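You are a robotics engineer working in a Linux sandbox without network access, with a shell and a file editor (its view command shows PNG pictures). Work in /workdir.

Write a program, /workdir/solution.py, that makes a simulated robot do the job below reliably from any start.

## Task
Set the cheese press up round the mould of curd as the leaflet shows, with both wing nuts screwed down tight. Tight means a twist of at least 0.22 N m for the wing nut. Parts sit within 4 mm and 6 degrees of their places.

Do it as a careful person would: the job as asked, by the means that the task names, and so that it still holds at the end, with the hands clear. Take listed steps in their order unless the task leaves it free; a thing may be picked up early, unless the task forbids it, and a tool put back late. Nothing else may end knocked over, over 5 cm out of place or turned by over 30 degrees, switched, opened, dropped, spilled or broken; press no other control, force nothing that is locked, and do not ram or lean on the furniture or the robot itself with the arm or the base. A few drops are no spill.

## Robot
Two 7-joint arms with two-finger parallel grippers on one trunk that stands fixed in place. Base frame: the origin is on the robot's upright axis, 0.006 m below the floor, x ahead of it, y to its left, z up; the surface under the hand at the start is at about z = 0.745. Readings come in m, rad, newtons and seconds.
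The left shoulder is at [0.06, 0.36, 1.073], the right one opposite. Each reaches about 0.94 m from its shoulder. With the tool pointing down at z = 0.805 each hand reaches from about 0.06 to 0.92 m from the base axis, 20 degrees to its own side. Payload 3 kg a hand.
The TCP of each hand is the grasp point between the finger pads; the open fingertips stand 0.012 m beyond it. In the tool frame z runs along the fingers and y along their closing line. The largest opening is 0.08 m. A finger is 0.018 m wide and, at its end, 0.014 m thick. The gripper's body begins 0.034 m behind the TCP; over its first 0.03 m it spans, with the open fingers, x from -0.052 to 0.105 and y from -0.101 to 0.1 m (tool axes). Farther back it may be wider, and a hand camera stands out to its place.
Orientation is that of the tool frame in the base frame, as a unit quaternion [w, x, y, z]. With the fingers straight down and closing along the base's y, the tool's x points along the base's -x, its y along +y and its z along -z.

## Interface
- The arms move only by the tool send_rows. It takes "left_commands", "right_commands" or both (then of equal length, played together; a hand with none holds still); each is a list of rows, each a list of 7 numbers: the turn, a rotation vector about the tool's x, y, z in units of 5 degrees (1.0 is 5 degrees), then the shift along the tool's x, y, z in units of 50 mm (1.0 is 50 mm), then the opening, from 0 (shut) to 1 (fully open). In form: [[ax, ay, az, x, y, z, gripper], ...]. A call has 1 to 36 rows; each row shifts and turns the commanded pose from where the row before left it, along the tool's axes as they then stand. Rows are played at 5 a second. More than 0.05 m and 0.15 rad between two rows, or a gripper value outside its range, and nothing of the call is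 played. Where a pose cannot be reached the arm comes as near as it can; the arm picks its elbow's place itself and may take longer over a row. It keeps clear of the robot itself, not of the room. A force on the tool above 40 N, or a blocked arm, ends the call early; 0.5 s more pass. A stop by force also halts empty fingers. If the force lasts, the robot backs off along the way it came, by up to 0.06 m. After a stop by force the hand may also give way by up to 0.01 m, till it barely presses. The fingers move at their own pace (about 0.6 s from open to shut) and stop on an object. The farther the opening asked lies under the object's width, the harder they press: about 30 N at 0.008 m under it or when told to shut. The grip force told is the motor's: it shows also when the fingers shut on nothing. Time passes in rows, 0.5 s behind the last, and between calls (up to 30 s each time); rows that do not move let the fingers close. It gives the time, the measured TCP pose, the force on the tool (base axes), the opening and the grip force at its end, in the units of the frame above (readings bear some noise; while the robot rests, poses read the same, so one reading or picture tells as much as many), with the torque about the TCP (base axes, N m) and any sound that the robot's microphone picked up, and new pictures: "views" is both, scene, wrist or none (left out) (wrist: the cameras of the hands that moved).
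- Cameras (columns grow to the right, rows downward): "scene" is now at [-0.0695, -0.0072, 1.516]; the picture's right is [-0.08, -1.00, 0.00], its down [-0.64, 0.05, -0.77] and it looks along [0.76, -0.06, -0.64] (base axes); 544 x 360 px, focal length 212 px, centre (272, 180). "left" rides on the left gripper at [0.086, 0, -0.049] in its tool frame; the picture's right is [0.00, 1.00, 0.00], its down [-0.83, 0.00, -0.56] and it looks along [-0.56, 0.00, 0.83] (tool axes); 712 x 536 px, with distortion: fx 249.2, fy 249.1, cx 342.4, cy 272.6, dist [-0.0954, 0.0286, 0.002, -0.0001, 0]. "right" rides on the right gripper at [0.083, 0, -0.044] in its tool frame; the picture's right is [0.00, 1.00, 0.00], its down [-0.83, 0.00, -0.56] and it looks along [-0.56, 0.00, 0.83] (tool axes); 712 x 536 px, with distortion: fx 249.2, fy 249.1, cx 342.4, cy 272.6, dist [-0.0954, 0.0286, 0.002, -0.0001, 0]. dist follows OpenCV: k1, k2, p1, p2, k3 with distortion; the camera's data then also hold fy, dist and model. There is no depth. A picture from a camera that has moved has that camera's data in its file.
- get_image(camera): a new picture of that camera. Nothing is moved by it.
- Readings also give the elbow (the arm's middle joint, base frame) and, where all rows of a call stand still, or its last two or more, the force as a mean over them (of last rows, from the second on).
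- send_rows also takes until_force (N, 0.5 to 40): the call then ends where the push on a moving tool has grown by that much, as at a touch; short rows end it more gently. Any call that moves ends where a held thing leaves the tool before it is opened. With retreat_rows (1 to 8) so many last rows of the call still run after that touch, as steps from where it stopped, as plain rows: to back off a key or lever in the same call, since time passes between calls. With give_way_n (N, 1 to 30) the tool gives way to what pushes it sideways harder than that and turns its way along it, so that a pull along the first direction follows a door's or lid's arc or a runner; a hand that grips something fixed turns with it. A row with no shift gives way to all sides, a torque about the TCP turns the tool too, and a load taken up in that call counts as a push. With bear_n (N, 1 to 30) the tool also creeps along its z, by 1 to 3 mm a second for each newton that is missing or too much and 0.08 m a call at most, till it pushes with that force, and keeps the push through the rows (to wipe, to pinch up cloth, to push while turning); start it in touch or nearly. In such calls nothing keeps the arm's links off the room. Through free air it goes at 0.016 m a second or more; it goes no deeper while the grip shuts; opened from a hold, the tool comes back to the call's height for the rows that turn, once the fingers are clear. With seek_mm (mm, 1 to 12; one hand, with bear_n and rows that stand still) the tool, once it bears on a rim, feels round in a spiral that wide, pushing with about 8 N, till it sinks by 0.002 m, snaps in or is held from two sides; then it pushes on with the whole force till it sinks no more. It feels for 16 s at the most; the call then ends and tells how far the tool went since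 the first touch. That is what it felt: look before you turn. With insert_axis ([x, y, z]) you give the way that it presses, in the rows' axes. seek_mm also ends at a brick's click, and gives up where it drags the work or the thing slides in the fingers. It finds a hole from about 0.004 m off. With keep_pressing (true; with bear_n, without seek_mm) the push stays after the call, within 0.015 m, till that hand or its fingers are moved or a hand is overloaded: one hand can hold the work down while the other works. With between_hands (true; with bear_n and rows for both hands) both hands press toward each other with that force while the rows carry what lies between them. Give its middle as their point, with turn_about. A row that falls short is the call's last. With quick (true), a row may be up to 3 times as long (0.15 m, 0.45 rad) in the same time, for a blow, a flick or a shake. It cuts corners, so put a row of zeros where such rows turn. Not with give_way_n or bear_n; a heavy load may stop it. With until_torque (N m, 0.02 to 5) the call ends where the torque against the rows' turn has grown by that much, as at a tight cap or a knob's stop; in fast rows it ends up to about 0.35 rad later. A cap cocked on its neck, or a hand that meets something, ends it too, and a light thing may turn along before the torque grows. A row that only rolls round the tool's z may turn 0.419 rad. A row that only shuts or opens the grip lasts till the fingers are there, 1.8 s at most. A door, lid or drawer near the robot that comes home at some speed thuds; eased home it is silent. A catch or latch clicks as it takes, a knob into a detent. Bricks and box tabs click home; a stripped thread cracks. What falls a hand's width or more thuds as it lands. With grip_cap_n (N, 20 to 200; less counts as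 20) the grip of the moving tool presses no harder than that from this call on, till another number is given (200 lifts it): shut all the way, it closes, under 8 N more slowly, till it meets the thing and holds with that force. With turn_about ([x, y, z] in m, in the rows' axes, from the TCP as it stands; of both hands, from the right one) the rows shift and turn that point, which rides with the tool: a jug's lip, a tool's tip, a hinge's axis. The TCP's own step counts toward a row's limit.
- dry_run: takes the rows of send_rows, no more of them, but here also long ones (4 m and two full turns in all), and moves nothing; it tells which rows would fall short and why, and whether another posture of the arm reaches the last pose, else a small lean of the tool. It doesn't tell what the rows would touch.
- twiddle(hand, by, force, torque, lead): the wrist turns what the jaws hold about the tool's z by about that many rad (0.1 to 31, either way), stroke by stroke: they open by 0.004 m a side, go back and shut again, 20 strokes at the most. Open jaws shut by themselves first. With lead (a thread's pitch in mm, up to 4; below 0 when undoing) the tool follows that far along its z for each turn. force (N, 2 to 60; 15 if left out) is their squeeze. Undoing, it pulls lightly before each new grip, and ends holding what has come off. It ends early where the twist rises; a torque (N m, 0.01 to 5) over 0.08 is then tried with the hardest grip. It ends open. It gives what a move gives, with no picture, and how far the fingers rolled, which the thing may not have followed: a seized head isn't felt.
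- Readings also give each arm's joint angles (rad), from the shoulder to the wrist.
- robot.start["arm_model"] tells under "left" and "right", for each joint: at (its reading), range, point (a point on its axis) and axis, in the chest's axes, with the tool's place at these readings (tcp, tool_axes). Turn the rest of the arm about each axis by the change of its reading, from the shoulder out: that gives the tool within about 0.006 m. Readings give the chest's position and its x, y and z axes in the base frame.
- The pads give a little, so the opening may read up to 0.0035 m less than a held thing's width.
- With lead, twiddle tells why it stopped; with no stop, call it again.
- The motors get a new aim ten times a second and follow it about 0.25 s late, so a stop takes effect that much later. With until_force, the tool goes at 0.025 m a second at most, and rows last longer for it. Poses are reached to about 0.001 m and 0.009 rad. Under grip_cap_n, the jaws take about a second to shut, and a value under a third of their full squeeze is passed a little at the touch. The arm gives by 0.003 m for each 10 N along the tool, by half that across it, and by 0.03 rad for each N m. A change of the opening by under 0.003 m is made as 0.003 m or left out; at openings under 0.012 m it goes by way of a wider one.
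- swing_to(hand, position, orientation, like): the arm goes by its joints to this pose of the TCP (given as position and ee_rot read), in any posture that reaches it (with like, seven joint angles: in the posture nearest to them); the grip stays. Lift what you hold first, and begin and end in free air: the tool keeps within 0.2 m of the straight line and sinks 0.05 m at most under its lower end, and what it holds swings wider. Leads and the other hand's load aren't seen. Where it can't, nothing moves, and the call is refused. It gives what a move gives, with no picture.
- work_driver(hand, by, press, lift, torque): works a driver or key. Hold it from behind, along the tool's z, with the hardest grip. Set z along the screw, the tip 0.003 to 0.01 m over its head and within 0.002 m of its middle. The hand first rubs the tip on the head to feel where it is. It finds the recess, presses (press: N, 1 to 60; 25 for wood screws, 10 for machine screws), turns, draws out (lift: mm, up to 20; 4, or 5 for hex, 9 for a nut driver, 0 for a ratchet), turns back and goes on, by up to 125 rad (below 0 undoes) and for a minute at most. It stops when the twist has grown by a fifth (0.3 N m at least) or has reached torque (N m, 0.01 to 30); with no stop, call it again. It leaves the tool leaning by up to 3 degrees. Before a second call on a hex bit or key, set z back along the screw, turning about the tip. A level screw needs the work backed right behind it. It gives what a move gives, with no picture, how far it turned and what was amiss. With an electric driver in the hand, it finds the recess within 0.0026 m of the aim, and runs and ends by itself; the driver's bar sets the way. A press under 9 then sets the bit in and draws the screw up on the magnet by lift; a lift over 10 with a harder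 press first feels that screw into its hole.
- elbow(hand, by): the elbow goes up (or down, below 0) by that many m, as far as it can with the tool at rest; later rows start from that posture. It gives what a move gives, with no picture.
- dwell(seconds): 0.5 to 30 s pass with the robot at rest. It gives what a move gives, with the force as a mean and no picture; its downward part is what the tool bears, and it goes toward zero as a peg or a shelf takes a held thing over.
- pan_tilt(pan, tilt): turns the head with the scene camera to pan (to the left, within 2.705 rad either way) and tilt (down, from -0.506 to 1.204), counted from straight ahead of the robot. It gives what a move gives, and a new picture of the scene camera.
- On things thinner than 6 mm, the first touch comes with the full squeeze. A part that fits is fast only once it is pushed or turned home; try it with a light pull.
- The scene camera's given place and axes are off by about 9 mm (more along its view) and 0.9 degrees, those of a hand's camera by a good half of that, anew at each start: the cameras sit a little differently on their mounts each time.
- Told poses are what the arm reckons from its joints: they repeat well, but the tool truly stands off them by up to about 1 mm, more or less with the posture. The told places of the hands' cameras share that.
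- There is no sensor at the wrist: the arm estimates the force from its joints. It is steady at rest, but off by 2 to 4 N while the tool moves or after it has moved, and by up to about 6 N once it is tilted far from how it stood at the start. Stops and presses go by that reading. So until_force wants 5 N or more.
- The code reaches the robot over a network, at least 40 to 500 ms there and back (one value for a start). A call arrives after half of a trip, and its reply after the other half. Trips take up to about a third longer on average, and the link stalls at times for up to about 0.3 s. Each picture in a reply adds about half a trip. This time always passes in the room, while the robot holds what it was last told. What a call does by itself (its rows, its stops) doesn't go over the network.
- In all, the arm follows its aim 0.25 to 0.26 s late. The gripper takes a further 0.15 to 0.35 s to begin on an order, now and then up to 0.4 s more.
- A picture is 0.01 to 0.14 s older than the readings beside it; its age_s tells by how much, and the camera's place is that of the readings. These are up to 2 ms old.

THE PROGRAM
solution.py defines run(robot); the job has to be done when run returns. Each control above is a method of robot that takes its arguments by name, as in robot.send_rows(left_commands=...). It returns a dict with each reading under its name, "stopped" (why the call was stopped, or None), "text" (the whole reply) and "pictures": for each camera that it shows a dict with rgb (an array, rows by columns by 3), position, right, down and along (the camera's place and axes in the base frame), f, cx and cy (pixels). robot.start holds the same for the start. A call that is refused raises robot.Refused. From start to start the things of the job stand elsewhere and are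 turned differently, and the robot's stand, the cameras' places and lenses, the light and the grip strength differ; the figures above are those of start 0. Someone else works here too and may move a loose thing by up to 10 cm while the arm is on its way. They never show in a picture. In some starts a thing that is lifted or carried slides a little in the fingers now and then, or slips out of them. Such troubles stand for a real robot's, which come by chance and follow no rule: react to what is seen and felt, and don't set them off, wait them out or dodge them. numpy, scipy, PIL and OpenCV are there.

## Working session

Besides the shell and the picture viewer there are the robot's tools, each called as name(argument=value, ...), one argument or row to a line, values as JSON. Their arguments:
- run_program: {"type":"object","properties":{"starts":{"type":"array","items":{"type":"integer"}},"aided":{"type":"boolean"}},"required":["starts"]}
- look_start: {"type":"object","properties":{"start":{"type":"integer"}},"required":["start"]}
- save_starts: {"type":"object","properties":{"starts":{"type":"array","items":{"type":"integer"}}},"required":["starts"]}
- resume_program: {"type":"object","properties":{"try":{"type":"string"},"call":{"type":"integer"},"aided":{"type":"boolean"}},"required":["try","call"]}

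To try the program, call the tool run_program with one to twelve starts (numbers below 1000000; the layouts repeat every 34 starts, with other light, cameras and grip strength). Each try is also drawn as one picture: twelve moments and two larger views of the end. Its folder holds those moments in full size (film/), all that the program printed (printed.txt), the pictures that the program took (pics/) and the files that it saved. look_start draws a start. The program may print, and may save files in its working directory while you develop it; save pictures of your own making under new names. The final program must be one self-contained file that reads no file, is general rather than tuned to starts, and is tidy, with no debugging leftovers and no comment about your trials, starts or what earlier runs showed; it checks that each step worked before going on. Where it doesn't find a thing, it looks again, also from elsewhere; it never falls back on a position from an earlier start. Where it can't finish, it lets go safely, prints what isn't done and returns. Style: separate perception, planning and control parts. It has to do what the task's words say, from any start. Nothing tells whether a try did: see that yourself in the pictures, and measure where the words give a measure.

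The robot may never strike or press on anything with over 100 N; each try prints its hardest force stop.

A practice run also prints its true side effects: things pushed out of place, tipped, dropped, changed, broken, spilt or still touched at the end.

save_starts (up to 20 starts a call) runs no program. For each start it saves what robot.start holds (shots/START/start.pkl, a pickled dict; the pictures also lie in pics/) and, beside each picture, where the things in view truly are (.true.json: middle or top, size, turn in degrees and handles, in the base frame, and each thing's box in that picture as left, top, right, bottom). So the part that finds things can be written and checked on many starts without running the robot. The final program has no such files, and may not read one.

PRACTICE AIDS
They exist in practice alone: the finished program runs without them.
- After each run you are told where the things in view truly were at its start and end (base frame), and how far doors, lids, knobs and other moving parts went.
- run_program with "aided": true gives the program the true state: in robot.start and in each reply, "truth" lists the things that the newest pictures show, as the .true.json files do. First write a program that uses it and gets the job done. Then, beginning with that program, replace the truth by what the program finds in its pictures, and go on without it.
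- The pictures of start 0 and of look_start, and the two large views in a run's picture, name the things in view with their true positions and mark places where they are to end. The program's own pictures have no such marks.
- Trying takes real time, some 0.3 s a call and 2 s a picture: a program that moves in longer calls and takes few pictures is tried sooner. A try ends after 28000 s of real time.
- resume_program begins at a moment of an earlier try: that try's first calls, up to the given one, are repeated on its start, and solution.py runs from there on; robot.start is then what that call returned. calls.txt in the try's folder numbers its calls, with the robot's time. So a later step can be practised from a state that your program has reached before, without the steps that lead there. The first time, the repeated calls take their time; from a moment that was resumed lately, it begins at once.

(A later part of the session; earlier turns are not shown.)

```bash
cd /workdir; cat $(ls -d runs/* | tail -1)/log.txt
```

```text
   51 == install whey tray 0 call 32
   51  take L (0, -0.06) lean 0 cost 0.0 twist -60
   61   measure whey tray [13] (0.8 -0.1 0.0) 0.3° ev 0.98  TRUEERR (0.9 0.9 0.9) yaw 0.0 tilt 0
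   63   measure whey tray [14] (-1.5 0.9 0.0) 0.1° ev 0.85  TRUEERR (-0.6 1.7 0.9) yaw 0.0 tilt 0
   69   shut 0.0041 37.0
   77   hold [15, 16] (0.8 -0.2 0.3) [-0.  0.  0.] ev 0.72>0.87  TRUEERR (0.4 1.2 0.5) yaw 0.0 tilt 0
   77   measure press base [16, 15] (-1.6 5.1 2.7) 0.1° ev 0.79  TRUEERR (-1.8 5.8 3.6) yaw 0.6 tilt 0
   82   touch (0.6 -0.3 5.9) [-1.2, 0.4, -1.6]
   84   measure whey tray [17] (0.6 -1.0 0.0) -0.0° ev 0.79  TRUEERR (0.7 0.7 4.6) yaw 0.0 tilt 3
   84 == install cheese mould 0 call 56
   84  take L (0, -0.0435) lean 0 cost 0.1 twist -90
   92   measure cheese mould [18] (0.2 -0.7 0.0) 0.0° ev 0.64  TRUEERR (0.6 0.9 0.9) yaw 0.0 tilt 0
   93   measure cheese mould [19] (-0.0 0.4 0.0) -0.1° ev 0.90  TRUEERR (0.5 1.2 0.9) yaw 0.0 tilt 0
   99   shut 0.0036 36.8
  110   hold [20, 21] (-1.1 -0.3 -0.4) [0. 0. 0.] ev 0.62>0.96  TRUEERR (0.5 1.5 0.2) yaw 0.0 tilt 1
  110   measure whey tray [21, 20] (0.7 0.1 0.2) -0.0° ev 0.86  TRUEERR (1.4 0.8 4.8) yaw 0.0 tilt 3
  116   touch (0.0 -0.2 6.9) [-0.7, 0.3, -3.4]
  119   measure cheese mould [22] (-0.8 -2.9 0.0) -0.0° ev 0.74  TRUEERR (1.0 -0.3 3.8) yaw 0.0 tilt 3
  119 == install follower disc 0 call 81
  119  take L (0.0, 0.0) lean 0 cost 0.4 twist -30
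  127   measure follower disc [23] (0.2 0.7 0.0) -0.1° ev 0.97  TRUEERR (0.0 1.0 0.9) yaw 0.0 tilt 0
  128   measure follower disc [24] (-0.7 0.3 0.0) -0.1° ev 0.94  TRUEERR (-0.7 1.3 0.9) yaw 0.0 tilt 0
  134   shut 0.0211 37.0
  147   hold [25, 26] (0.2 -0.4 -0.4) [-0.  0.  0.] ev 0.74>0.73  TRUEERR (0.1 0.7 -0.2) yaw 0.0 tilt 0
  147   measure cheese mould [26, 25] (-1.1 -0.6 1.6) -0.0° ev 0.77  TRUEERR (-0.1 -0.8 5.4) yaw 0.0 tilt 3
  153   touch (1.2 0.2 4.3) [-0.3, 1.9, 1.0]
  155   measure follower disc [27] (-3.1 1.3 0.0) -0.0° ev 0.90  TRUEERR (-2.5 2.1 5.4) yaw 0.0 tilt 3
  155 == install pusher block 0 call 105
  155  take L (0.0, 0.0) lean 0 cost 0.2 twist -45
  163   measure pusher block [28] (-0.0 0.3 0.0) -0.0° ev 1.05  TRUEERR (0.2 0.6 0.9) yaw 0.0 tilt 0
  164   measure pusher block [29] (-0.7 0.2 0.0) -0.0° ev 0.93  TRUEERR (-0.5 0.8 0.9) yaw 0.0 tilt 0
  170   shut 0.0399 37.3
  182   hold [30, 31] (-0.9 -0.3 -0.1) [ 0. -0.  0.] ev 0.64>0.76  TRUEERR (0.2 0.5 -0.0) yaw 0.0 tilt 0
  182   measure follower disc [31, 30] (2.5 -1.7 -3.6) -0.0° ev 0.96  TRUEERR (-0.0 0.5 1.8) yaw 0.0 tilt 3
  188   touch (0.4 -0.2 8.8) [-1.4, -0.4, 0.1]
  191   measure pusher block [32] (0.2 -2.5 0.0) -0.0° ev 0.69  TRUEERR (0.3 -0.3 -0.2) yaw 0.0 tilt 3
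  191 == install pressure bar 0 call 130
  191  slide L (20.0 120.0 0.0) turn 0 True lean 26
  196   shut 0.0 28.6
  202   measure pressure bar [33] (-0.4 0.6 0.0) 0.1° ev 0.99  TRUEERR (-0.6 3.1 0.9) yaw 0.4 tilt 0
  204   measure pressure bar [34] (0.1 1.3 0.0) -0.2° ev 0.87  TRUEERR (-0.5 4.4 0.9) yaw 0.2 tilt 0
  208   touch (0.9 0.6 8.1) [-0.7, 0.2, -0.1]
  213 nstall(step)
    ~~~~~~~~~~~~^^^^^^
  File "solution.py", line 1628, in f
    r=o(*a,**k)
  File "solution.py", line 1538, in install
    hand = self.take(thing, self.bring_within_reach(thing, seat))
                            ~~~~~~~~~~~~~~~~~~~~~~~^^^^^^^^^^^^^
  File "solution.py", line 1435, in bring_within_reach
    self.slide(thing, drag)
    ~~~~~~~~~~^^^^^^^^^^^^^
  File "solution.py", line 1628, in f
    r=o(*a,**k)
  File "solution.py", line 1459, in slide
    bar.pose = self.measure(bar, [hand.look()], self.scene.others(bar), 0.014, ON_ITS_SUPPORT)
               ~~~~~~~~~~~~^^^^^^^^^^^^^^^^^^^^^^^^^^^^^^^^^^^^^^^^^^^^^^^^^^^^^^^^^^^^^^^^^^^
  File "solution.py", line 1628, in f
    r=o(*a,**k)
  File "solution.py", line 1397, in measure
    raise Setback(f"the {thing.shape.name} is not where it was expected")
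<run_path>.Setback: the pressure bar is not where it was expected
```

```bash
cd /workdir && ls && wc -l src/* dev/* && cat src/a_geometry.py src/b_shapes.py
```

```text
data
dev
pics
runs
shots
solution.py
src
start0
      295 src/a_geometry.py
       79 src/b_shapes.py
      290 src/c_vision.py
      168 src/d_scene.py
      397 src/e_planning.py
      366 src/f_control.py
       14 dev/armchk.py
       36 dev/ba0.py
       31 dev/ba1.py
        6 dev/build.py
       56 dev/cal.pkl
       33 dev/cam.py
   253263 dev/cams.pkl
       34 dev/col.py
        2 dev/corr0l.npy
        1 dev/corr0r.npy
        6 dev/ds.py
       75 dev/fing.py
       18 dev/leaflets.pkl
       43 dev/lib0.py
       16 dev/mont.py
       28 dev/mounts.pkl
       42 dev/plantest.py
       29 dev/pv.py
       27 dev/replay.py
     1595 dev/sol.py
     1647 dev/sold.py
       52 dev/suffix.py
       17 dev/t1.py
       16 dev/t2.py
       11 dev/t3.py
        8 dev/t4.py
        7 dev/t5.py
       10 dev/tools_truth.py
   258718 total
"""Set the cheese press up round the mould of curd, in the order of its leaflet.

Tray, mould, follower, pusher, pressure bar, springs, top bar, washers, wing nuts, gauge pin.

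The file has five parts: geometry, the shapes of the things, perception, planning and control.
Lengths are in metres and angles in degrees, unless a name says otherwise.
"""
import heapq
import itertools
from dataclasses import dataclass, replace
from functools import cached_property

import cv2
import numpy as np
from scipy.optimize import differential_evolution, least_squares
from scipy.spatial.transform import Rotation

# =====================================================================================
# Geometry
# =====================================================================================

X, Y, Z = np.eye(3)


def first(pair):
    return pair[0]


def norm(v):
    return np.sqrt(np.einsum("...i,...i", v, v))


def unit(v):
    return v / np.maximum(norm(v), 1e-12)[..., None]


def cross(a, b):
    return np.array([a[1] * b[2] - a[2] * b[1], a[2] * b[0] - a[0] * b[2], a[0] * b[1] - a[1] * b[0]])


def flat(v):
    """The level part of a vector."""
    return v * [1.0, 1.0, 0.0]


def spin(vector):
    return cv2.Rodrigues(np.array(vector, float))[0]


def turn(axis, degrees):
    return spin(np.radians(degrees) * np.asarray(axis, float))


def rotvec(matrix):
    return Rotation.from_matrix(matrix).as_rotvec()


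def bearing(v):
    return float(np.degrees(np.arctan2(v[1], v[0])))


def heading(degrees):
    return np.array([np.cos(np.radians(degrees)), np.sin(np.radians(degrees)), 0.0])


def wrap(degrees, period=360.0):
    return (degrees + period / 2) % period - period / 2


def angle_between(a, b):
    return float(np.degrees(np.arccos(np.clip(unit(a) @ unit(b), -1, 1))))


def aligning(a, b):
    """The smallest rotation that takes direction a to direction b."""
    return turn(unit(cross(a, b)), angle_between(a, b))


def lattice(*axes):
    return np.stack(np.meshgrid(*axes, indexing="ij"), -1).reshape(-1, len(axes))


def span(half, step):
    n = int(round(half / step))
    return np.arange(-n, n + 1) * step


class Pose:
    """A frame: its origin p and its axes, the columns of R."""

    def __init__(self, p=(0, 0, 0), R=None):
        self.p = np.array(p, float)
        self.R = np.eye(3) if R is None else R

    def __matmul__(self, other):
        return Pose(self.p + self.R @ other.p, self.R @ other.R)

    def __add__(self, shift):
        return Pose(self.p + shift, self.R)

    def inverse(self):
        return Pose(-self.R.T @ self.p, self.R.T)

    def outer(self, points):
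        """Points of this frame, given in the frame that it stands in."""
        return np.asarray(points, float) @ self.R.T + self.p

    def inner(self, points):
        return (np.asarray(points, float) - self.p) @ self.R

    def turned(self, rotation, about):
        return Pose(about + rotation @ (self.p - about), rotation @ self.R)

    def toward(self, other, share):
        return Pose(self.p + share * (other.p - self.p),
                    self.R @ spin(share * rotvec(self.R.T @ other.R)))

    def angle_to(self, other):
        return float(np.degrees(norm(rotvec(self.R.T @ other.R))))

    @property
    def yaw(self):
        return bearing(self.R[:, 0])

    @property
    def tilt(self):
        return angle_between(self.R[:, 2], Z)


def standing(point, yaw=0.0):
    return Pose(point, turn(Z, yaw))


def segment(a, b, spacing, trim=0.05):
    """Points along a straight edge, with their tangents."""
    count = int(np.clip(norm(b - a) / spacing, 2, 40))
    shares = trim + (1 - 2 * trim) * (np.arange(count) + 0.5) / count
    return a + shares[:, None] * (b - a), np.tile(unit(b - a), (count, 1))


def circle(centre, radius, spacing):
    """Points along a level circle, with their tangents."""
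    count = int(np.clip(2 * np.pi * radius / spacing, 12, 90))
    a = 2 * np.pi * (np.arange(count) + 0.5) / count
    out = np.stack([np.cos(a), np.sin(a), 0 * a], -1)
    return centre + radius * out, np.cross(Z, out)


def joined(pieces):
    return tuple(np.concatenate(column) for column in zip(*pieces))


def slab_crossing(start, step, half):
    """Where the lines start + t * step enter and leave the band within +-half."""
    step = np.where(abs(step) < 1e-12, 1e-12, step)
    a, b = (-half - start) / step, (half - start) / step
    return np.minimum(a, b), np.maximum(a, b)


def outside_distance(excess):
    """Signed distance to a solid, from how far a point lies beyond it along each axis."""
    return norm(np.maximum(excess, 0)) + np.minimum(excess.max(-1), 0)


class Cylinder:
    """An upright cylinder. One without a colour is not looked for in pictures."""

    def __init__(self, radius, low, high, colour=None, x=0.0, y=0.0):
        self.radius, self.half, self.colour = radius, (high - low) / 2, colour
        self.centre = np.array([x, y, (low + high) / 2])

    def distance(self, points):
        q = points - self.centre
        return outside_distance(
            np.stack([norm(q[..., :2]) - self.radius, abs(q[..., 2]) - self.half], -1))

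    def crossing(self, eye, points, grow):
        o, d = eye - self.centre, points - eye
        a = (d[..., :2] ** 2).sum(-1) + 1e-14
        b = d[..., :2] @ o[:2] / a
        root = np.sqrt(np.maximum(b * b - (o[:2] @ o[:2] - (self.radius + grow) ** 2) / a, 0))
        enter, leave = slab_crossing(o[2], d[..., 2], self.half + grow)
        return np.maximum(enter, -b - root), np.minimum(leave, -b + root)

    def edges(self, eye, spacing):
        up = self.half * Z
        found = [circle(self.centre + s * up, self.radius, spacing) for s in (-1, 1)]
        away = flat(eye - self.centre)
        if norm(away) > 1.5 * self.radius:
            opening = np.degrees(np.arccos(self.radius / norm(away)))
            for s in (-1, 1):
                side = self.centre + self.radius * heading(bearing(away) + s * opening)
                found.append(segment(side - up, side + up, spacing))
        return found

    def skin(self, spacing):
        levels = np.linspace(-self.half, self.half, int(2 * self.half / spacing) + 2)
        return np.vstack([circle(self.centre + z * Z, self.radius, spacing)[0] for z in levels])


class Box:
    """A box round a frame's origin. One without a colour is not looked for in pictures."""

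    def __init__(self, size, centre, colour=None, R=None):
        self.half, self.frame, self.colour = np.array(size) / 2, Pose(centre, R), colour

    def distance(self, points):
        return outside_distance(abs(self.frame.inner(points)) - self.half)

    def crossing(self, eye, points, grow):
        o = self.frame.inner(eye)
        enter, leave = slab_crossing(o, self.frame.inner(points) - o, self.half + grow)
        return enter.max(-1), leave.min(-1)

    def corner_pairs(self):
        for axis, signs in itertools.product(range(3), lattice([-1, 1], [-1, 1])):
            yield [self.frame.outer(np.insert(signs, axis, end) * self.half) for end in (-1, 1)]

    def edges(self, eye, spacing):
        return [segment(a, b, spacing) for a, b in self.corner_pairs() if norm(b - a) > spacing]

    def skin(self, spacing):
        return np.unique(np.vstack([np.linspace(a, b, int(norm(b - a) / spacing) + 2)
                                    for a, b in self.corner_pairs()]), axis=0)


class Shape:
    """Solids, and level rings (centre, radius) that show on them, in a thing's own frame.

    That frame has its origin under the middle of the thing, z up and x along it.
    """

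    def __init__(self, name, solids, rings=(), period=0, mark=None, crispness=0.8):
        self.name, self.solids, self.rings = name, solids, rings
        self.crispness = crispness  # the share of its outline that shows as edges in a picture
        self.mark = mark or solids[0]  # the solid whose colour gives the thing away
        alike = [s for s in solids[1:] if s.colour == self.mark.colour]
        skins = [s.skin(0.01) for s in (self.mark, *alike)]
        self.core = np.vstack([0.8 * skin + 0.2 * skin.mean(0) for skin in skins])
        self.period = period  # the turn after which it looks the same; 0 if it is round
        self.skin = np.vstack([s.skin(0.015) for s in solids])
        self.height = self.skin[:, 2].max()
        self.middle = self.height / 2 * Z
        self.extent = norm(self.skin - self.middle).max()

    def distance(self, points):
        return np.min([s.distance(points) for s in self.solids], axis=0)

    def hides(self, eye, points, grow, upto=1.0, coloured=None):
        """Which of the sight lines from the eye to the points pass through the solids."""
        hidden = np.zeros(points.shape[:-1], bool)
        for solid in self.solids:
            if coloured in (None, bool(solid.colour)):
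                enter, leave = solid.crossing(eye, points, grow)
                hidden |= np.maximum(enter, 0) < np.minimum(leave, upto)
        return hidden

    def outline(self, eye, spacing):
        """Points and tangents of the edges that an eye at this place sees."""
        pieces = [e for s in self.solids if s.colour for e in s.edges(eye, spacing)]
        pieces += [circle(np.array(centre), radius, spacing) for centre, radius in self.rings]
        points, tangents = joined(pieces)
        seen = ~(self.hides(eye, points, -0.0001, coloured=True)
                 | self.hides(eye, points, 0.0008, upto=0.98, coloured=False))
        return points[seen], tangents[seen]


@dataclass(eq=False)
class Thing:
    shape: Shape
    pose: Pose

    @property
    def middle(self):
        return self.pose.outer(self.shape.middle)

    @property
    def skin(self):
        return self.pose.outer(self.shape.skin)

    def at(self, pose):
        return Thing(self.shape, pose)

    def distance(self, points):
        return self.shape.distance(self.pose.inner(points))

    def hides(self, eye, points, grow, upto=1.0, coloured=None):
        return self.shape.hides(self.pose.inner(eye), self.pose.inner(points), grow, upto, coloured)


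def same_looks(shape, pose):
    """The poses in which a part looks and fits as it does in this one."""
    return [pose @ standing((0, 0, 0), yaw) for yaw in range(0, 360, shape.period or 15)]


# =====================================================================================
# The shapes of the things
# =====================================================================================

ROD_X = 0.088
ROD_TOP = 0.246
BASE_TOP = 0.030
BOARD_TOP = 0.008
PEDESTAL_TOP = 0.018


def bar_shape(name, height, colour, holes):
    return Shape(name, [Box((0.22, 0.036, height), (0, 0, height / 2), colour)],
                 [((x, 0, height), 0.0046) for x in holes], period=180)


BASE = Shape("press base", [Box((0.238, 0.148, 0.0278), (0, 0, BASE_TOP / 2), "wood"),
                            Cylinder(0.004, BASE_TOP, ROD_TOP, x=-ROD_X),
                            Cylinder(0.004, BASE_TOP, ROD_TOP, x=ROD_X)], period=180)
THREADS = Shape("rods", [Cylinder(0.004, ROD_TOP - 0.020, ROD_TOP - 0.0008, "steel", x=x)
                         for x in (-ROD_X, ROD_X)],
                [((x, 0, ROD_TOP), 0.0032) for x in (-ROD_X, ROD_X)], period=180)
BOARD = Shape("fittings board", [Box((0.199, 0.199, 0.0074), (0, 0, BOARD_TOP / 2), "oak")],
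              period=90)
LEAFLET = Shape("leaflet", [Box((0.42, 0.002, 0.297), (0, -0.028, 0.1325), "white",
                                turn(X, -27))],
                period=360, mark=Box((0.42, 0.02, 0.01), (0, -0.085, 0.005), "white"))
TRAY = Shape("whey tray", [Cylinder(0.0618, 0.0005, 0.0235, "blue")], [((0, 0, 0.0235), 0.0582)])
MOULD = Shape("cheese mould", [Cylinder(0.045, 0, 0.080, "cream")], [((0, 0, 0.080), 0.042)])
FOLLOWER = Shape("follower disc", [Cylinder(0.0401, 0.0005, 0.0095, "orange"),
                                   Cylinder(0.0108, 0.0095, 0.0316, "orange")])
PUSHER = Shape("pusher block", [Cylinder(0.020, 0, 0.060, "wood")])
PRESSURE_BAR = bar_shape("pressure bar", 0.018, "wood", (-ROD_X, ROD_X))
TOP_BAR = bar_shape("top bar", 0.016, "walnut", (-ROD_X, 0, ROD_X))
BARS = (PRESSURE_BAR, TOP_BAR)
SPRING = Shape("press spring", [Cylinder(0.0093, 0, 0.040, "green")], crispness=0.62)
WASHER = Shape("steel washer", [Cylinder(0.011, 0, 0.003, "steel")], [((0, 0, 0.003), 0.0046)])
NUT = Shape("wing nut", [Cylinder(0.0085, 0, 0.012, "brass"),
                         Box((0.011, 0.0034, 0.015), (-0.0135, 0, 0.013), "brass"),
                         Box((0.011, 0.0034, 0.015), (0.0135, 0, 0.013), "brass")],
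            [((0, 0, 0.012), 0.0044)], period=180, crispness=0.45)
PIN = Shape("gauge pin", [Cylinder(0.0079, 0.0683, 0.0817, "red"),
                          Cylinder(0.0035, 0, 0.068, "brass")], crispness=0.42)
STANDS = {PIN: Shape("socket", [Cylinder(0.010, 0, 0.026)]),
          SPRING: Shape("peg", [Cylinder(0.004, 0, 0.026)]),
          WASHER: Shape("pedestal", [Cylinder(0.007, -0.010, -0.001), Cylinder(0.002, 0, 0.005)])}


@dataclass(frozen=True)
class Step:
    """A part's place in the press."""

    shape: Shape
    x: float  # along the base
    level: float  # of the part's foot above the table
    entry: float  # the level from which it has to be let straight down
    guide: Shape  # what it is aimed by
    guide_level: float = 0.0

    def place(self, base_pose):
        return base_pose @ Pose((self.x, 0, self.level))


def on_both_rods(shape, level):
    return [Step(shape, x, level, ROD_TOP, THREADS) for x in (-ROD_X, ROD_X)]


STEPS = [Step(TRAY, 0, 0.031, 0.039, BASE),
         Step(MOULD, 0, 0.035, 0.055, TRAY, 0.031),
         Step(FOLLOWER, 0, 0.085, 0.115, MOULD, 0.035),
         Step(PUSHER, 0, 0.095, 0.117, FOLLOWER, 0.085),
         Step(PRESSURE_BAR, 0, 0.155, ROD_TOP, THREADS),
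         *on_both_rods(SPRING, 0.173),
         Step(TOP_BAR, 0, 0.213, ROD_TOP, THREADS),
         *on_both_rods(WASHER, 0.229),
         *on_both_rods(NUT, 0.239),
         Step(PIN, 0, 0.173, 0.229, TOP_BAR, 0.213)]
```

```bash
cd /workdir && cat src/c_vision.py src/d_scene.py
```

```text
# =====================================================================================
# Perception
# =====================================================================================

ROUGH_TABLE = 0.74  # the table's height, to within some 0.015

# Mean and spread of brightness, of red over green and of green over blue: all as logarithms,
# and against the grey table top in the same picture.
COLOURS = {
    "table": ((-0.05, 0.0, 0.0), (0.22, 0.04, 0.045)),
    "wood": ((0.20, 0.24, 0.35), (0.50, 0.12, 0.17)),
    "oak": ((-0.05, 0.31, 0.53), (0.45, 0.12, 0.20)),
    "walnut": ((-0.56, 0.31, 0.24), (0.35, 0.14, 0.13)),
    "white": ((0.52, 0.06, 0.08), (0.30, 0.07, 0.09)),
    "cream": ((0.33, 0.05, 0.16), (0.35, 0.08, 0.16)),
    "blue": ((0.0, -0.30, -0.37), (0.60, 0.16, 0.16)),
    "orange": ((0.08, 0.55, 0.60), (0.50, 0.17, 0.40)),
    "green": ((-0.50, -0.58, 0.46), (0.70, 0.35, 0.22)),
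    "steel": ((0.25, 0.05, 0.05), (0.55, 0.09, 0.14)),
    "brass": ((-0.35, 0.27, 0.98), (0.70, 0.16, 0.24)),
    "red": ((-0.28, 0.94, 0.16), (0.45, 0.32, 0.25)),
}


def sample(image, pixels):
    """The image's values at any array of pixel places."""
    places = pixels.reshape(-1, 2).astype(np.float32)
    padded = np.pad(places, ((0, 1024 - len(places) % 1024), (0, 0))).reshape(-1, 1024, 2)
    values = cv2.remap(image, padded, None, cv2.INTER_LINEAR, borderMode=cv2.BORDER_REPLICATE)
    tail = image.shape[2:]
    return values.reshape(-1, *tail)[:len(places)].reshape(*pixels.shape[:-1], *tail)


def blurred(image, sigma):
    return cv2.GaussianBlur(image, (0, 0), sigma)


def hand_shape(gap):
    """What a hand hides from its own camera."""
    solids = [Box((0.044, 0.21, 0.08), (0, 0, -0.073))]
    for side in (-1, 1):
        solids += [Box((0.018, 0.0145, 0.019), (0, side * (gap / 2 + 0.0072), 0.003)),
                   Box((0.021, 0.020, 0.036), (0, side * (gap / 2 + 0.017), -0.021))]
    return Shape("hand", solids)


@dataclass
class Mount:
    """How a hand's camera truly sits, in the frame that the robot tells for it."""

    error: Pose


class View:
    """A picture of a hand's camera, with the pose and the opening of that hand."""

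    def __init__(self, picture, mount, tool, gap):
        self.picture, self.mount, self.hand = picture, mount, Thing(hand_shape(gap), tool)
        axes = np.array([picture["right"], picture["down"], picture["along"]]).T
        self.told = Pose(picture["position"], spin(rotvec(axes)))
        self.focal = np.array([picture["f"], picture.get("fy", picture["f"])])
        self.centre = np.array([picture["cx"], picture["cy"]])
        self.lens = np.array(picture.get("dist", np.zeros(5)))
        self.size = np.array(picture["rgb"].shape[1::-1])
        self.load = None  # what the hand holds, where that hides things

    @property
    def eye(self):
        return self.told @ self.mount.error

    @cached_property
    def light(self):
        return blurred((self.picture["rgb"].astype(np.float32) / 255) ** 1.5, 0.7)

    @cached_property
    def tints(self):
        """The picture in the terms of COLOURS. The table is the commonest colour at its level."""
        mixing = np.array([[1 / 3, 1, 0], [1 / 3, -1, 1], [1 / 3, 0, -1]], np.float32)
        tints = np.log(blurred(self.picture["rgb"].astype(np.float32), 0.8) + 10) @ mixing
        points = lattice(0.78 + span(0.24, 0.025), span(0.55, 0.025), [ROUGH_TABLE])
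        seen = sample(tints, self.project(points[self.shows(points)]))
        company = (norm((seen[:, None] - seen) / COLOURS["table"][1]) < 1)
        return tints - np.median(seen[company[company.sum(1).argmax()]], axis=0)

    @cached_property
    def grain(self):
        """For each pixel, the doubled direction across an edge there; near zero if there is none."""
        logs = blurred(np.log(self.light + 0.02), 0.8)
        gx, gy = (cv2.Sobel(logs, -1, *order, scale=1 / 8) for order in ((1, 0), (0, 1)))
        xx, xy, yy = ((a * b).sum(-1) for a, b in ((gx, gx), (gx, gy), (gy, gy)))
        return blurred(np.dstack([xx - yy, 2 * xy]) / (xx + yy + 0.005)[..., None], 0.8)

    def project(self, points):
        """Pixel places; points behind the camera go far outside the picture."""
        q = self.eye.inner(points)
        x, y = (np.clip(q[..., i] / np.maximum(q[..., 2], 1e-6), -3, 3) for i in (0, 1))
        k1, k2, p1, p2, k3 = self.lens
        r = x * x + y * y
        stretch = 1 + r * (k1 + r * (k2 + r * k3)) + 2 * (p1 * y + p2 * x)
        return np.stack([x * stretch + p2 * r, y * stretch + p1 * r], -1) * self.focal + self.centre

    def rays(self, pixels):
        """Directions in the camera's own axes."""
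        plain = ((pixels - self.centre) / self.focal)[:, None]
        plain = cv2.undistortPointsIter(plain, np.eye(3), self.lens, None, None, (3, 40, 1e-9))[:, 0]
        return unit(np.c_[plain, np.ones(len(plain))])

    def shows(self, points, things=()):
        """Which of the points are in the picture, and hidden neither by the hand nor by things."""
        eye = self.eye.p
        shown = (abs(self.project(points) - self.size / 2) < self.size / 2 - 6).all(-1)
        sight = unit(points - eye)
        for thing in filter(None, (self.hand, self.load, *things)):
            to = thing.middle - eye
            near = shown & (to @ to - (sight @ to) ** 2 < thing.shape.extent ** 2)
            if near.any():
                shown[near] = ~(thing.hides(eye, points[near], 0.0008, 0.98, coloured=False)
                                | thing.hides(eye, points[near], -0.0005, 0.98, coloured=True))
        return shown

    def across(self, points, tangents):
        """The pixel places of edge points, and the directions across the edges there."""
        pixels = self.project(points)
        return pixels, unit(self.project(points + 1e-4 * tangents) - pixels)[:, ::-1] * [1, -1]

    def outline(self, thing, others=(), pixels=4):
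        """Points and tangents of the thing's edges that should show."""
        eye = thing.pose.inner(self.eye.p)
        points, tangents = thing.shape.outline(eye, pixels * norm(eye) / self.focal[0])
        points, tangents = thing.pose.outer(points), tangents @ thing.pose.R.T
        shown = self.shows(points, others)
        return points[shown], tangents[shown]

    def nearest_edges(self, points, tangents, reach):
        """For each edge point: the edge in the picture within reach, its normal, its clarity."""
        pixels, normals = self.across(points, tangents)
        steps = span(reach + 1, 0.5)
        light = sample(self.light, pixels[:, None] + steps[:, None] * normals[:, None])
        slope = norm((light[:, 2:] - light[:, :-2]) / (light.mean(1, keepdims=True) + 0.02))
        before, here, after, steps = slope[:, :-2], slope[:, 1:-1], slope[:, 2:], steps[2:-2]
        peaks = here * (here >= before) * (here > after)
        best = (np.sqrt(peaks) * (1 - 0.5 * (steps / reach) ** 2)).argmax(1)
        at = np.arange(len(best)), best
        offset = 0.25 * (after - before)[at] / np.maximum((2 * here - before - after)[at], 1e-6)
        found = pixels + (steps[best] + offset.clip(-0.5, 0.5))[:, None] * normals
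        return found, normals, np.clip((peaks[at] - 0.03) / 0.12, 0, 1)

    def likeness(self, points, colour):
        """From 0 to 1: how like that colour the points look."""
        tints = sample(self.tints, self.project(points))
        like, bare = (np.exp(-0.5 * norm((tints - mean) / spread) ** 2)
                      for mean, spread in (COLOURS[colour], COLOURS["table"]))
        return like if colour == "steel" else like * (1 - bare)


# Edges of a finger, in mm: along the tool's x, outwards from the pad's face, along the tool's z.
FINGER_EDGES = np.array([
    [(8.7, 1.0, 9.6), (8.7, 9.4, 9.6)], [(8.7, 9.4, 9.6), (8.7, 14.2, 9.6)],
    [(8.7, 14.2, 9.6), (8.7, 14.3, -4.0)], [(8.7, 9.4, 9.6), (8.7, 9.5, -8.4)],
    [(8.7, 7.5, -6.5), (-8.7, 7.7, -6.4)], [(-8.7, 7.0, -5.9), (-8.7, 0.5, -5.7)],
    [(8.7, 14.3, -4.0), (10.4, 26.6, -25.1)], [(-8.7, 7.7, -6.4), (-10.3, 17.1, -22.3)],
]) / 1000


def matched_rays(views):
    """For each pair of views, the rays to features of the room that both show."""
    features = []
    for view in views:
        grey = cv2.cvtColor(view.picture["rgb"], cv2.COLOR_RGB2GRAY)
        above_fingers = int(view.project(view.hand.pose.outer((0, 0, 0.024)))[1])
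        keys, marks = cv2.SIFT_create(contrastThreshold=0.015).detectAndCompute(
            grey[:above_fingers], None)
        if len(keys) > 10:
            features.append((view, view.rays(np.array([key.pt for key in keys]) - 0.25),
                             np.sqrt(marks / marks.sum(1, keepdims=True))))
    for (a, rays_a, marks_a), (b, rays_b, marks_b) in itertools.combinations(features, 2):
        pairs = np.array([(best.queryIdx, best.trainIdx)
                          for best, second in cv2.BFMatcher().knnMatch(marks_a, marks_b, k=2)
                          if best.distance < 0.8 * second.distance])
        if len(pairs) > 5 and norm(a.told.p - b.told.p) > 0.03:
            yield a, b, rays_a[pairs[:, 0]], rays_b[pairs[:, 1]]


def calibrate(views):
    """Find how a camera sits, from views with the hand wide open. Returns how well it fits.

    Rays to the same feature have to meet, and the fingers have to show where they are.
    """
    mount, matches = views[0].mount, list(matched_rays(views))
    mean = np.mean([view.picture["rgb"] for view in views], axis=0)
    still = View({**views[0].picture, "rgb": mean}, mount, Pose(), 0.08)
    places = [view.hand.pose.inverse() @ view.told for view in views]
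    still.told = Pose(np.mean([place.p for place in places], axis=0),
                      Rotation.from_matrix([place.R for place in places]).mean().as_matrix())
    points, tangents = joined([segment(*((edge + [0, 0.04, 0]) * [1, side, 1]), 0.0015, 0.15)
                               for edge in FINGER_EDGES for side in (-1, 1)])

    def ray_gaps(error):
        mount.error, gaps = Pose(error[:3], spin(error[3:])), [np.zeros(1)]
        for a, b, rays_a, rays_b in matches:
            rays_a, rays_b, line = rays_a @ a.eye.R.T, rays_b @ b.eye.R.T, b.eye.p - a.eye.p
            plane_a, plane_b = np.cross(line, rays_a), np.cross(line, rays_b)
            gaps.append((plane_a * rays_b).sum(1) / np.hypot(norm(plane_a), norm(plane_b)))
        return np.concatenate(gaps) * still.focal[0]

    def solve(error, limit, reach=None):
        good = abs(ray_gaps(error)) < limit
        found, normals, clarity = still.nearest_edges(points, tangents, reach or 1)

        def misfit(trial):
            gaps = ray_gaps(trial)[good]
            edges = ((still.project(points) - found) * normals).sum(1) * clarity * bool(reach)
            return np.r_[gaps, 0.5 * edges, trial / 0.05]

        return least_squares(misfit, error, loss="cauchy", f_scale=limit / 4, x_scale=0.01).x

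    error = solve(solve(np.zeros(6), 12), 4)
    mount.error = Pose(R=spin(error[3:]))
    shifts = lattice(span(0.012, 0.0008), span(0.012, 0.0008), span(0.024, 0.0012))
    error[:3] = shifts[edge_votes(still, points, tangents, -shifts @ still.told.R.T).argmax()]
    for reach in (4, 2, 1.5):
        error = solve(error, 2, reach)
    mount.error = Pose(error[:3], spin(error[3:]))
    return edge_votes(still, points, tangents, np.zeros((1, 3)))[0] / len(points)


def edge_votes(view, points, tangents, shifts):
    """For each shift, about how many of the edge points then lie on edges of their direction."""
    nx, ny = view.across(points, tangents)[1].T
    doubled = np.stack([nx * nx - ny * ny, 2 * nx * ny], -1)
    batches = np.array_split(shifts, len(shifts) // 2000 + 1)
    return np.concatenate([(sample(view.grain, view.project(points + batch[:, None])) * doubled)
                           .sum((1, 2)) for batch in batches])


def search(guesses, views, shifts, others=()):
    """Of the guessed things, each shifted in all the given ways, the one whose edges fit best."""
    results = []
    for guess in guesses:
        outlines = [view.outline(guess, others, 6) for view in views]
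        votes = sum(edge_votes(view, *outline, shifts) for view, outline in zip(views, outlines))
        votes /= sum(len(points) for points, _ in outlines) + 10
        results.append((votes.max(), guess.at(guess.pose + shifts[votes.argmax()])))
    return max(results, key=first)[1]


# How far a fit may shift a thing (m) and turn it (degrees), along and about three axes.
ON_ITS_SUPPORT = (0.01, 0.01, 0, 0, 0, 10)
UPRIGHT = (0.01, 0.01, 0.005, 0, 0, 10)


def fit(thing, views, freedom, others=(), axes=np.eye(3), pivot=None, reaches=(4, 3, 2, 1.5, 1.5)):
    """The thing, moved so that its edges lie on those in the views."""
    scale = np.r_[freedom[:3], np.radians(freedom[3:])]
    pivot = thing.middle if pivot is None else pivot
    change, moved = np.zeros(6), thing
    for reach in reaches:
        rows = []
        for view in views:
            points, tangents = view.outline(moved, others, 3)
            found, normals, clarity = view.nearest_edges(points, tangents, reach)
            pixels = view.project(points)
            nudges = [*axes.T, *(np.cross(axis, points - pivot) for axis in axes.T)]
            effects = [((view.project(points + 1e-5 * nudge) - pixels) * normals).sum(1) / 1e-5
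                       for nudge in nudges]
            rows.append((np.transpose(effects) * scale, ((found - pixels) * normals).sum(1), clarity))
        effects, gaps, clarity = joined(rows)
        step = np.zeros(6)
        for tolerance in reach * np.array([1, 0.5, 0.35, 0.35]):
            weighted = effects.T * clarity / (1 + ((gaps - effects @ step) / tolerance) ** 2)
            step = np.linalg.solve(weighted @ effects + np.eye(6), weighted @ gaps - change)
        change += step
        shift, twist = (change * scale).reshape(2, 3) @ axes.T
        moved = thing.at(thing.pose.turned(spin(twist), pivot) + shift)
    return moved


def evidence(thing, views, others=()):
    """How well edges and colour bear out that the thing is there: about 1 if it is."""
    votes, edges, likes = 0.0, 4, [np.zeros(1)]
    for view in views:
        points, tangents = view.outline(thing, others)
        votes += edge_votes(view, points, tangents, np.zeros((1, 3)))[0]
        edges += len(points)
        core = thing.pose.outer(thing.shape.core)
        likes.append(view.likeness(core[view.shows(core, others)], thing.shape.mark.colour))
    colour = np.interp(np.concatenate(likes).mean(), [0, 0.25, 0.7], [0, 0.9, 1.05])
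    return max(votes / edges, 0) / thing.shape.crispness * colour


def settle(guess, views, others, slack, freedom=ON_ITS_SUPPORT, swing=180):
    """The best fit of a thing within slack of a guess, and turned by up to swing."""
    shape = guess.shape
    if not shape.period and abs(guess.pose.R[2, 2]) > 0.9:
        swing = 0
    step = max(0.001, slack / 6)
    turns = span(min(swing, 6 if shape.extent > 0.1 else 180), np.degrees(2 * step / shape.extent))
    guesses = [guess.at(guess.pose.turned(turn(Z, by), guess.middle)) for by in turns]
    shifts = lattice(span(slack, step), span(slack, step), span(slack * bool(freedom[2]), 2 * step))
    return fit(search(guesses, views, shifts, others), views, freedom, others)


def best_views(thing, views, others, count=4):
    """The views that show the most of a thing from nearest."""
    def worth(view):
        core = thing.pose.outer(thing.shape.core)
        return view.shows(core, others).mean() / norm(view.eye.p - thing.middle)

    return sorted(views, key=worth)[-count:]


# What there is to find, how many of it, and how far above the table it stands; large things first.
LARGE_THINGS = [(shape, 1, 0.0) for shape in
                (BASE, LEAFLET, BOARD, TRAY, MOULD, TOP_BAR, PRESSURE_BAR, FOLLOWER, PUSHER)]
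FITTINGS = [(PIN, 1, BOARD_TOP), (SPRING, 2, BOARD_TOP), (WASHER, 2, PEDESTAL_TOP),
            (NUT, 2, BOARD_TOP)]
CONVINCING = 0.55


class Scene:
    """What is known of the table and the things on it."""

    CELL = 0.004
    XS, YS = np.arange(0.44, 1.16, CELL), span(0.68, CELL)

    def __init__(self, table):
        self.table, self.things = table, []
        self.bounds = self.free_spot = None

    def all(self, shape):
        return [thing for thing in self.things if thing.shape is shape]

    @property
    def base(self):
        return self.all(BASE)[0]

    def others(self, *excepted):
        return [thing for thing in self.things if thing not in excepted]

    def on_table(self, thing):
        return (np.clip(thing.pose.p, *self.bounds) == thing.pose.p)[:2].all()

    def table_spots(self):
        return lattice(self.XS[::10], self.YS[::10], [self.table])

    def seated(self, step):
        """The part that is at this step's place, if there is one."""
        place = step.place(self.base.pose)
        for thing in self.all(step.shape):
            off = thing.pose.p - place.p
            if norm(flat(off)) < 0.006 and abs(off[2]) < 0.012 and thing.pose.tilt < 6:
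                return thing
        return None

    def loose(self, shape):
        seated = [self.seated(step) for step in STEPS]
        return [thing for thing in self.all(shape) if thing not in seated]

    def move(self, thing, pose):
        """Give a thing a new pose. The base and the board take along what stands on them."""
        riders = []
        if thing.shape in (BASE, BOARD):
            pose = min(same_looks(thing.shape, pose), key=thing.pose.angle_to)
            riders = [other for other in self.others(thing)
                      if thing.distance(flat(other.pose.p) + (self.table + 0.004) * Z) < 0]
        change = pose @ thing.pose.inverse()
        for moved in (thing, *riders):
            moved.pose = change @ moved.pose

    def take_stock(self, inventory, views, holder=None):
        """Find what is still missing of an inventory; on the holder, if one is given.

        The base tells the table's height. Returns the names of what is not found.
        """
        for shape, count, level in inventory:
            if len(self.all(shape)) == count:
                continue
            model = Thing(shape, Pose((self.table + level) * Z))
            freedom = UPRIGHT if shape is BASE else ON_ITS_SUPPORT
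            for sureness, thing in self.sightings(model, views, self.things, freedom, holder):
                apart = all(other.distance(thing.middle) > 0.002 for other in self.things)
                if sureness > CONVINCING and apart and len(self.all(shape)) < count:
                    self.add(thing)
        return [shape.name for shape, count, _ in inventory if len(self.all(shape)) < count]

    def add(self, thing):
        self.things.append(thing)
        if thing.shape is BASE:
            thing.pose = standing(thing.pose.p, wrap(thing.pose.yaw + 90, 180) - 90)
            self.table, self.free_spot = thing.pose.p[2], thing.pose.p + 0.3 * Y
        if thing.shape in STANDS:
            self.things.append(Thing(STANDS[thing.shape], thing.pose))
        skin = np.vstack([other.skin for other in self.things])
        self.bounds = skin.min(0) + 0.05 * X, skin.max(0)

    def refresh(self, views, lost=None):
        """Look for each thing where it was, and elsewhere if it is not there.

        The lost thing may have fallen. Returns whether that one was found.
        """
        found = True
        for thing in sorted(self.things, key=lambda thing: thing is lost):
            if thing.shape.mark.colour and (thing is lost or thing in self.loose(thing.shape)):
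                sureness, sighted = self.relocate(thing, views, lost)
                if sureness > CONVINCING:
                    self.move(thing, sighted.pose)
                elif thing is lost:
                    found = False
        return found

    def relocate(self, thing, views, lost):
        others = self.others(thing, lost)
        near = best_views(thing, views, others)
        there = settle(thing, near, others, 0.008, swing=20)
        found = [(evidence(there, near, others) + 0.1, there)]
        if found[0][0] < 0.75 or thing is lost:
            model = thing.at(Pose(thing.pose.p[2] * Z))
            found += self.sightings(model, views, others)
        return max(found, key=first)

    def spots_like(self, model, views, others, holder, count=8):
        """Poses at which colour suggests a thing like the model, which stands over the origin."""
        mark = model.pose.outer(model.shape.mark.skin(0.01))
        points = lattice(self.XS, self.YS, [mark[:, 2].mean()])
        total, seen = np.zeros(len(points)), np.zeros(len(points))
        wanted = np.flatnonzero(holder.distance(flat(points) + holder.middle[2] * Z) < 0.01
                                if holder else points[:, 0])
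        for view in views:
            shown = wanted[view.shows(points[wanted], others)]
            total[shown] += np.minimum(view.likeness(points[shown], model.shape.mark.colour), 0.6)
            seen[shown] += 1
        like = (total / (seen + 0.5)).reshape(len(self.XS), -1).astype(np.float32)
        half, found = int(norm(mark[:, :2]).max() / self.CELL) + 6, []
        period = model.shape.period if abs(model.pose.R[2, 2]) > 0.9 else 360
        for yaw in np.arange(0, period or 1, min(30, 180 / half)):
            corners = (mark @ turn(Z, yaw).T)[:, 1::-1] / self.CELL + half
            inside = np.zeros((2 * half + 1, 2 * half + 1), np.float32)
            cv2.fillConvexPoly(inside, cv2.convexHull(np.round(corners).astype(np.int32)), 1)
            around = cv2.dilate(inside, np.ones((7, 7))) - inside
            score = cv2.filter2D(like, -1, inside / inside.sum() - 0.7 * around / around.sum())
            peaks = np.flatnonzero((score == cv2.dilate(score, np.ones((7, 7)))) & (score > 0.03))
            found += [(score.flat[i], flat(points[i]), yaw) for i in peaks]
        chosen = []
        for _, point, yaw in sorted(found, key=first, reverse=True):
            if len(chosen) < count and all(norm(point - pose.p) > 0.02 for pose in chosen):
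                chosen.append(standing(point, yaw))
        return [pose @ model.pose for pose in chosen]

    def sightings(self, model, views, others, freedom=ON_ITS_SUPPORT, holder=None):
        """(Evidence, thing) for the places where a thing like the model seems to be."""
        found = []
        for pose in self.spots_like(model, views, others, holder):
            guess = model.at(pose)
            thing = settle(guess, best_views(guess, views, others), others, 0.014, freedom)
            found.append((evidence(thing, best_views(thing, views, others), others), thing))
        return sorted(found, key=first, reverse=True)
```

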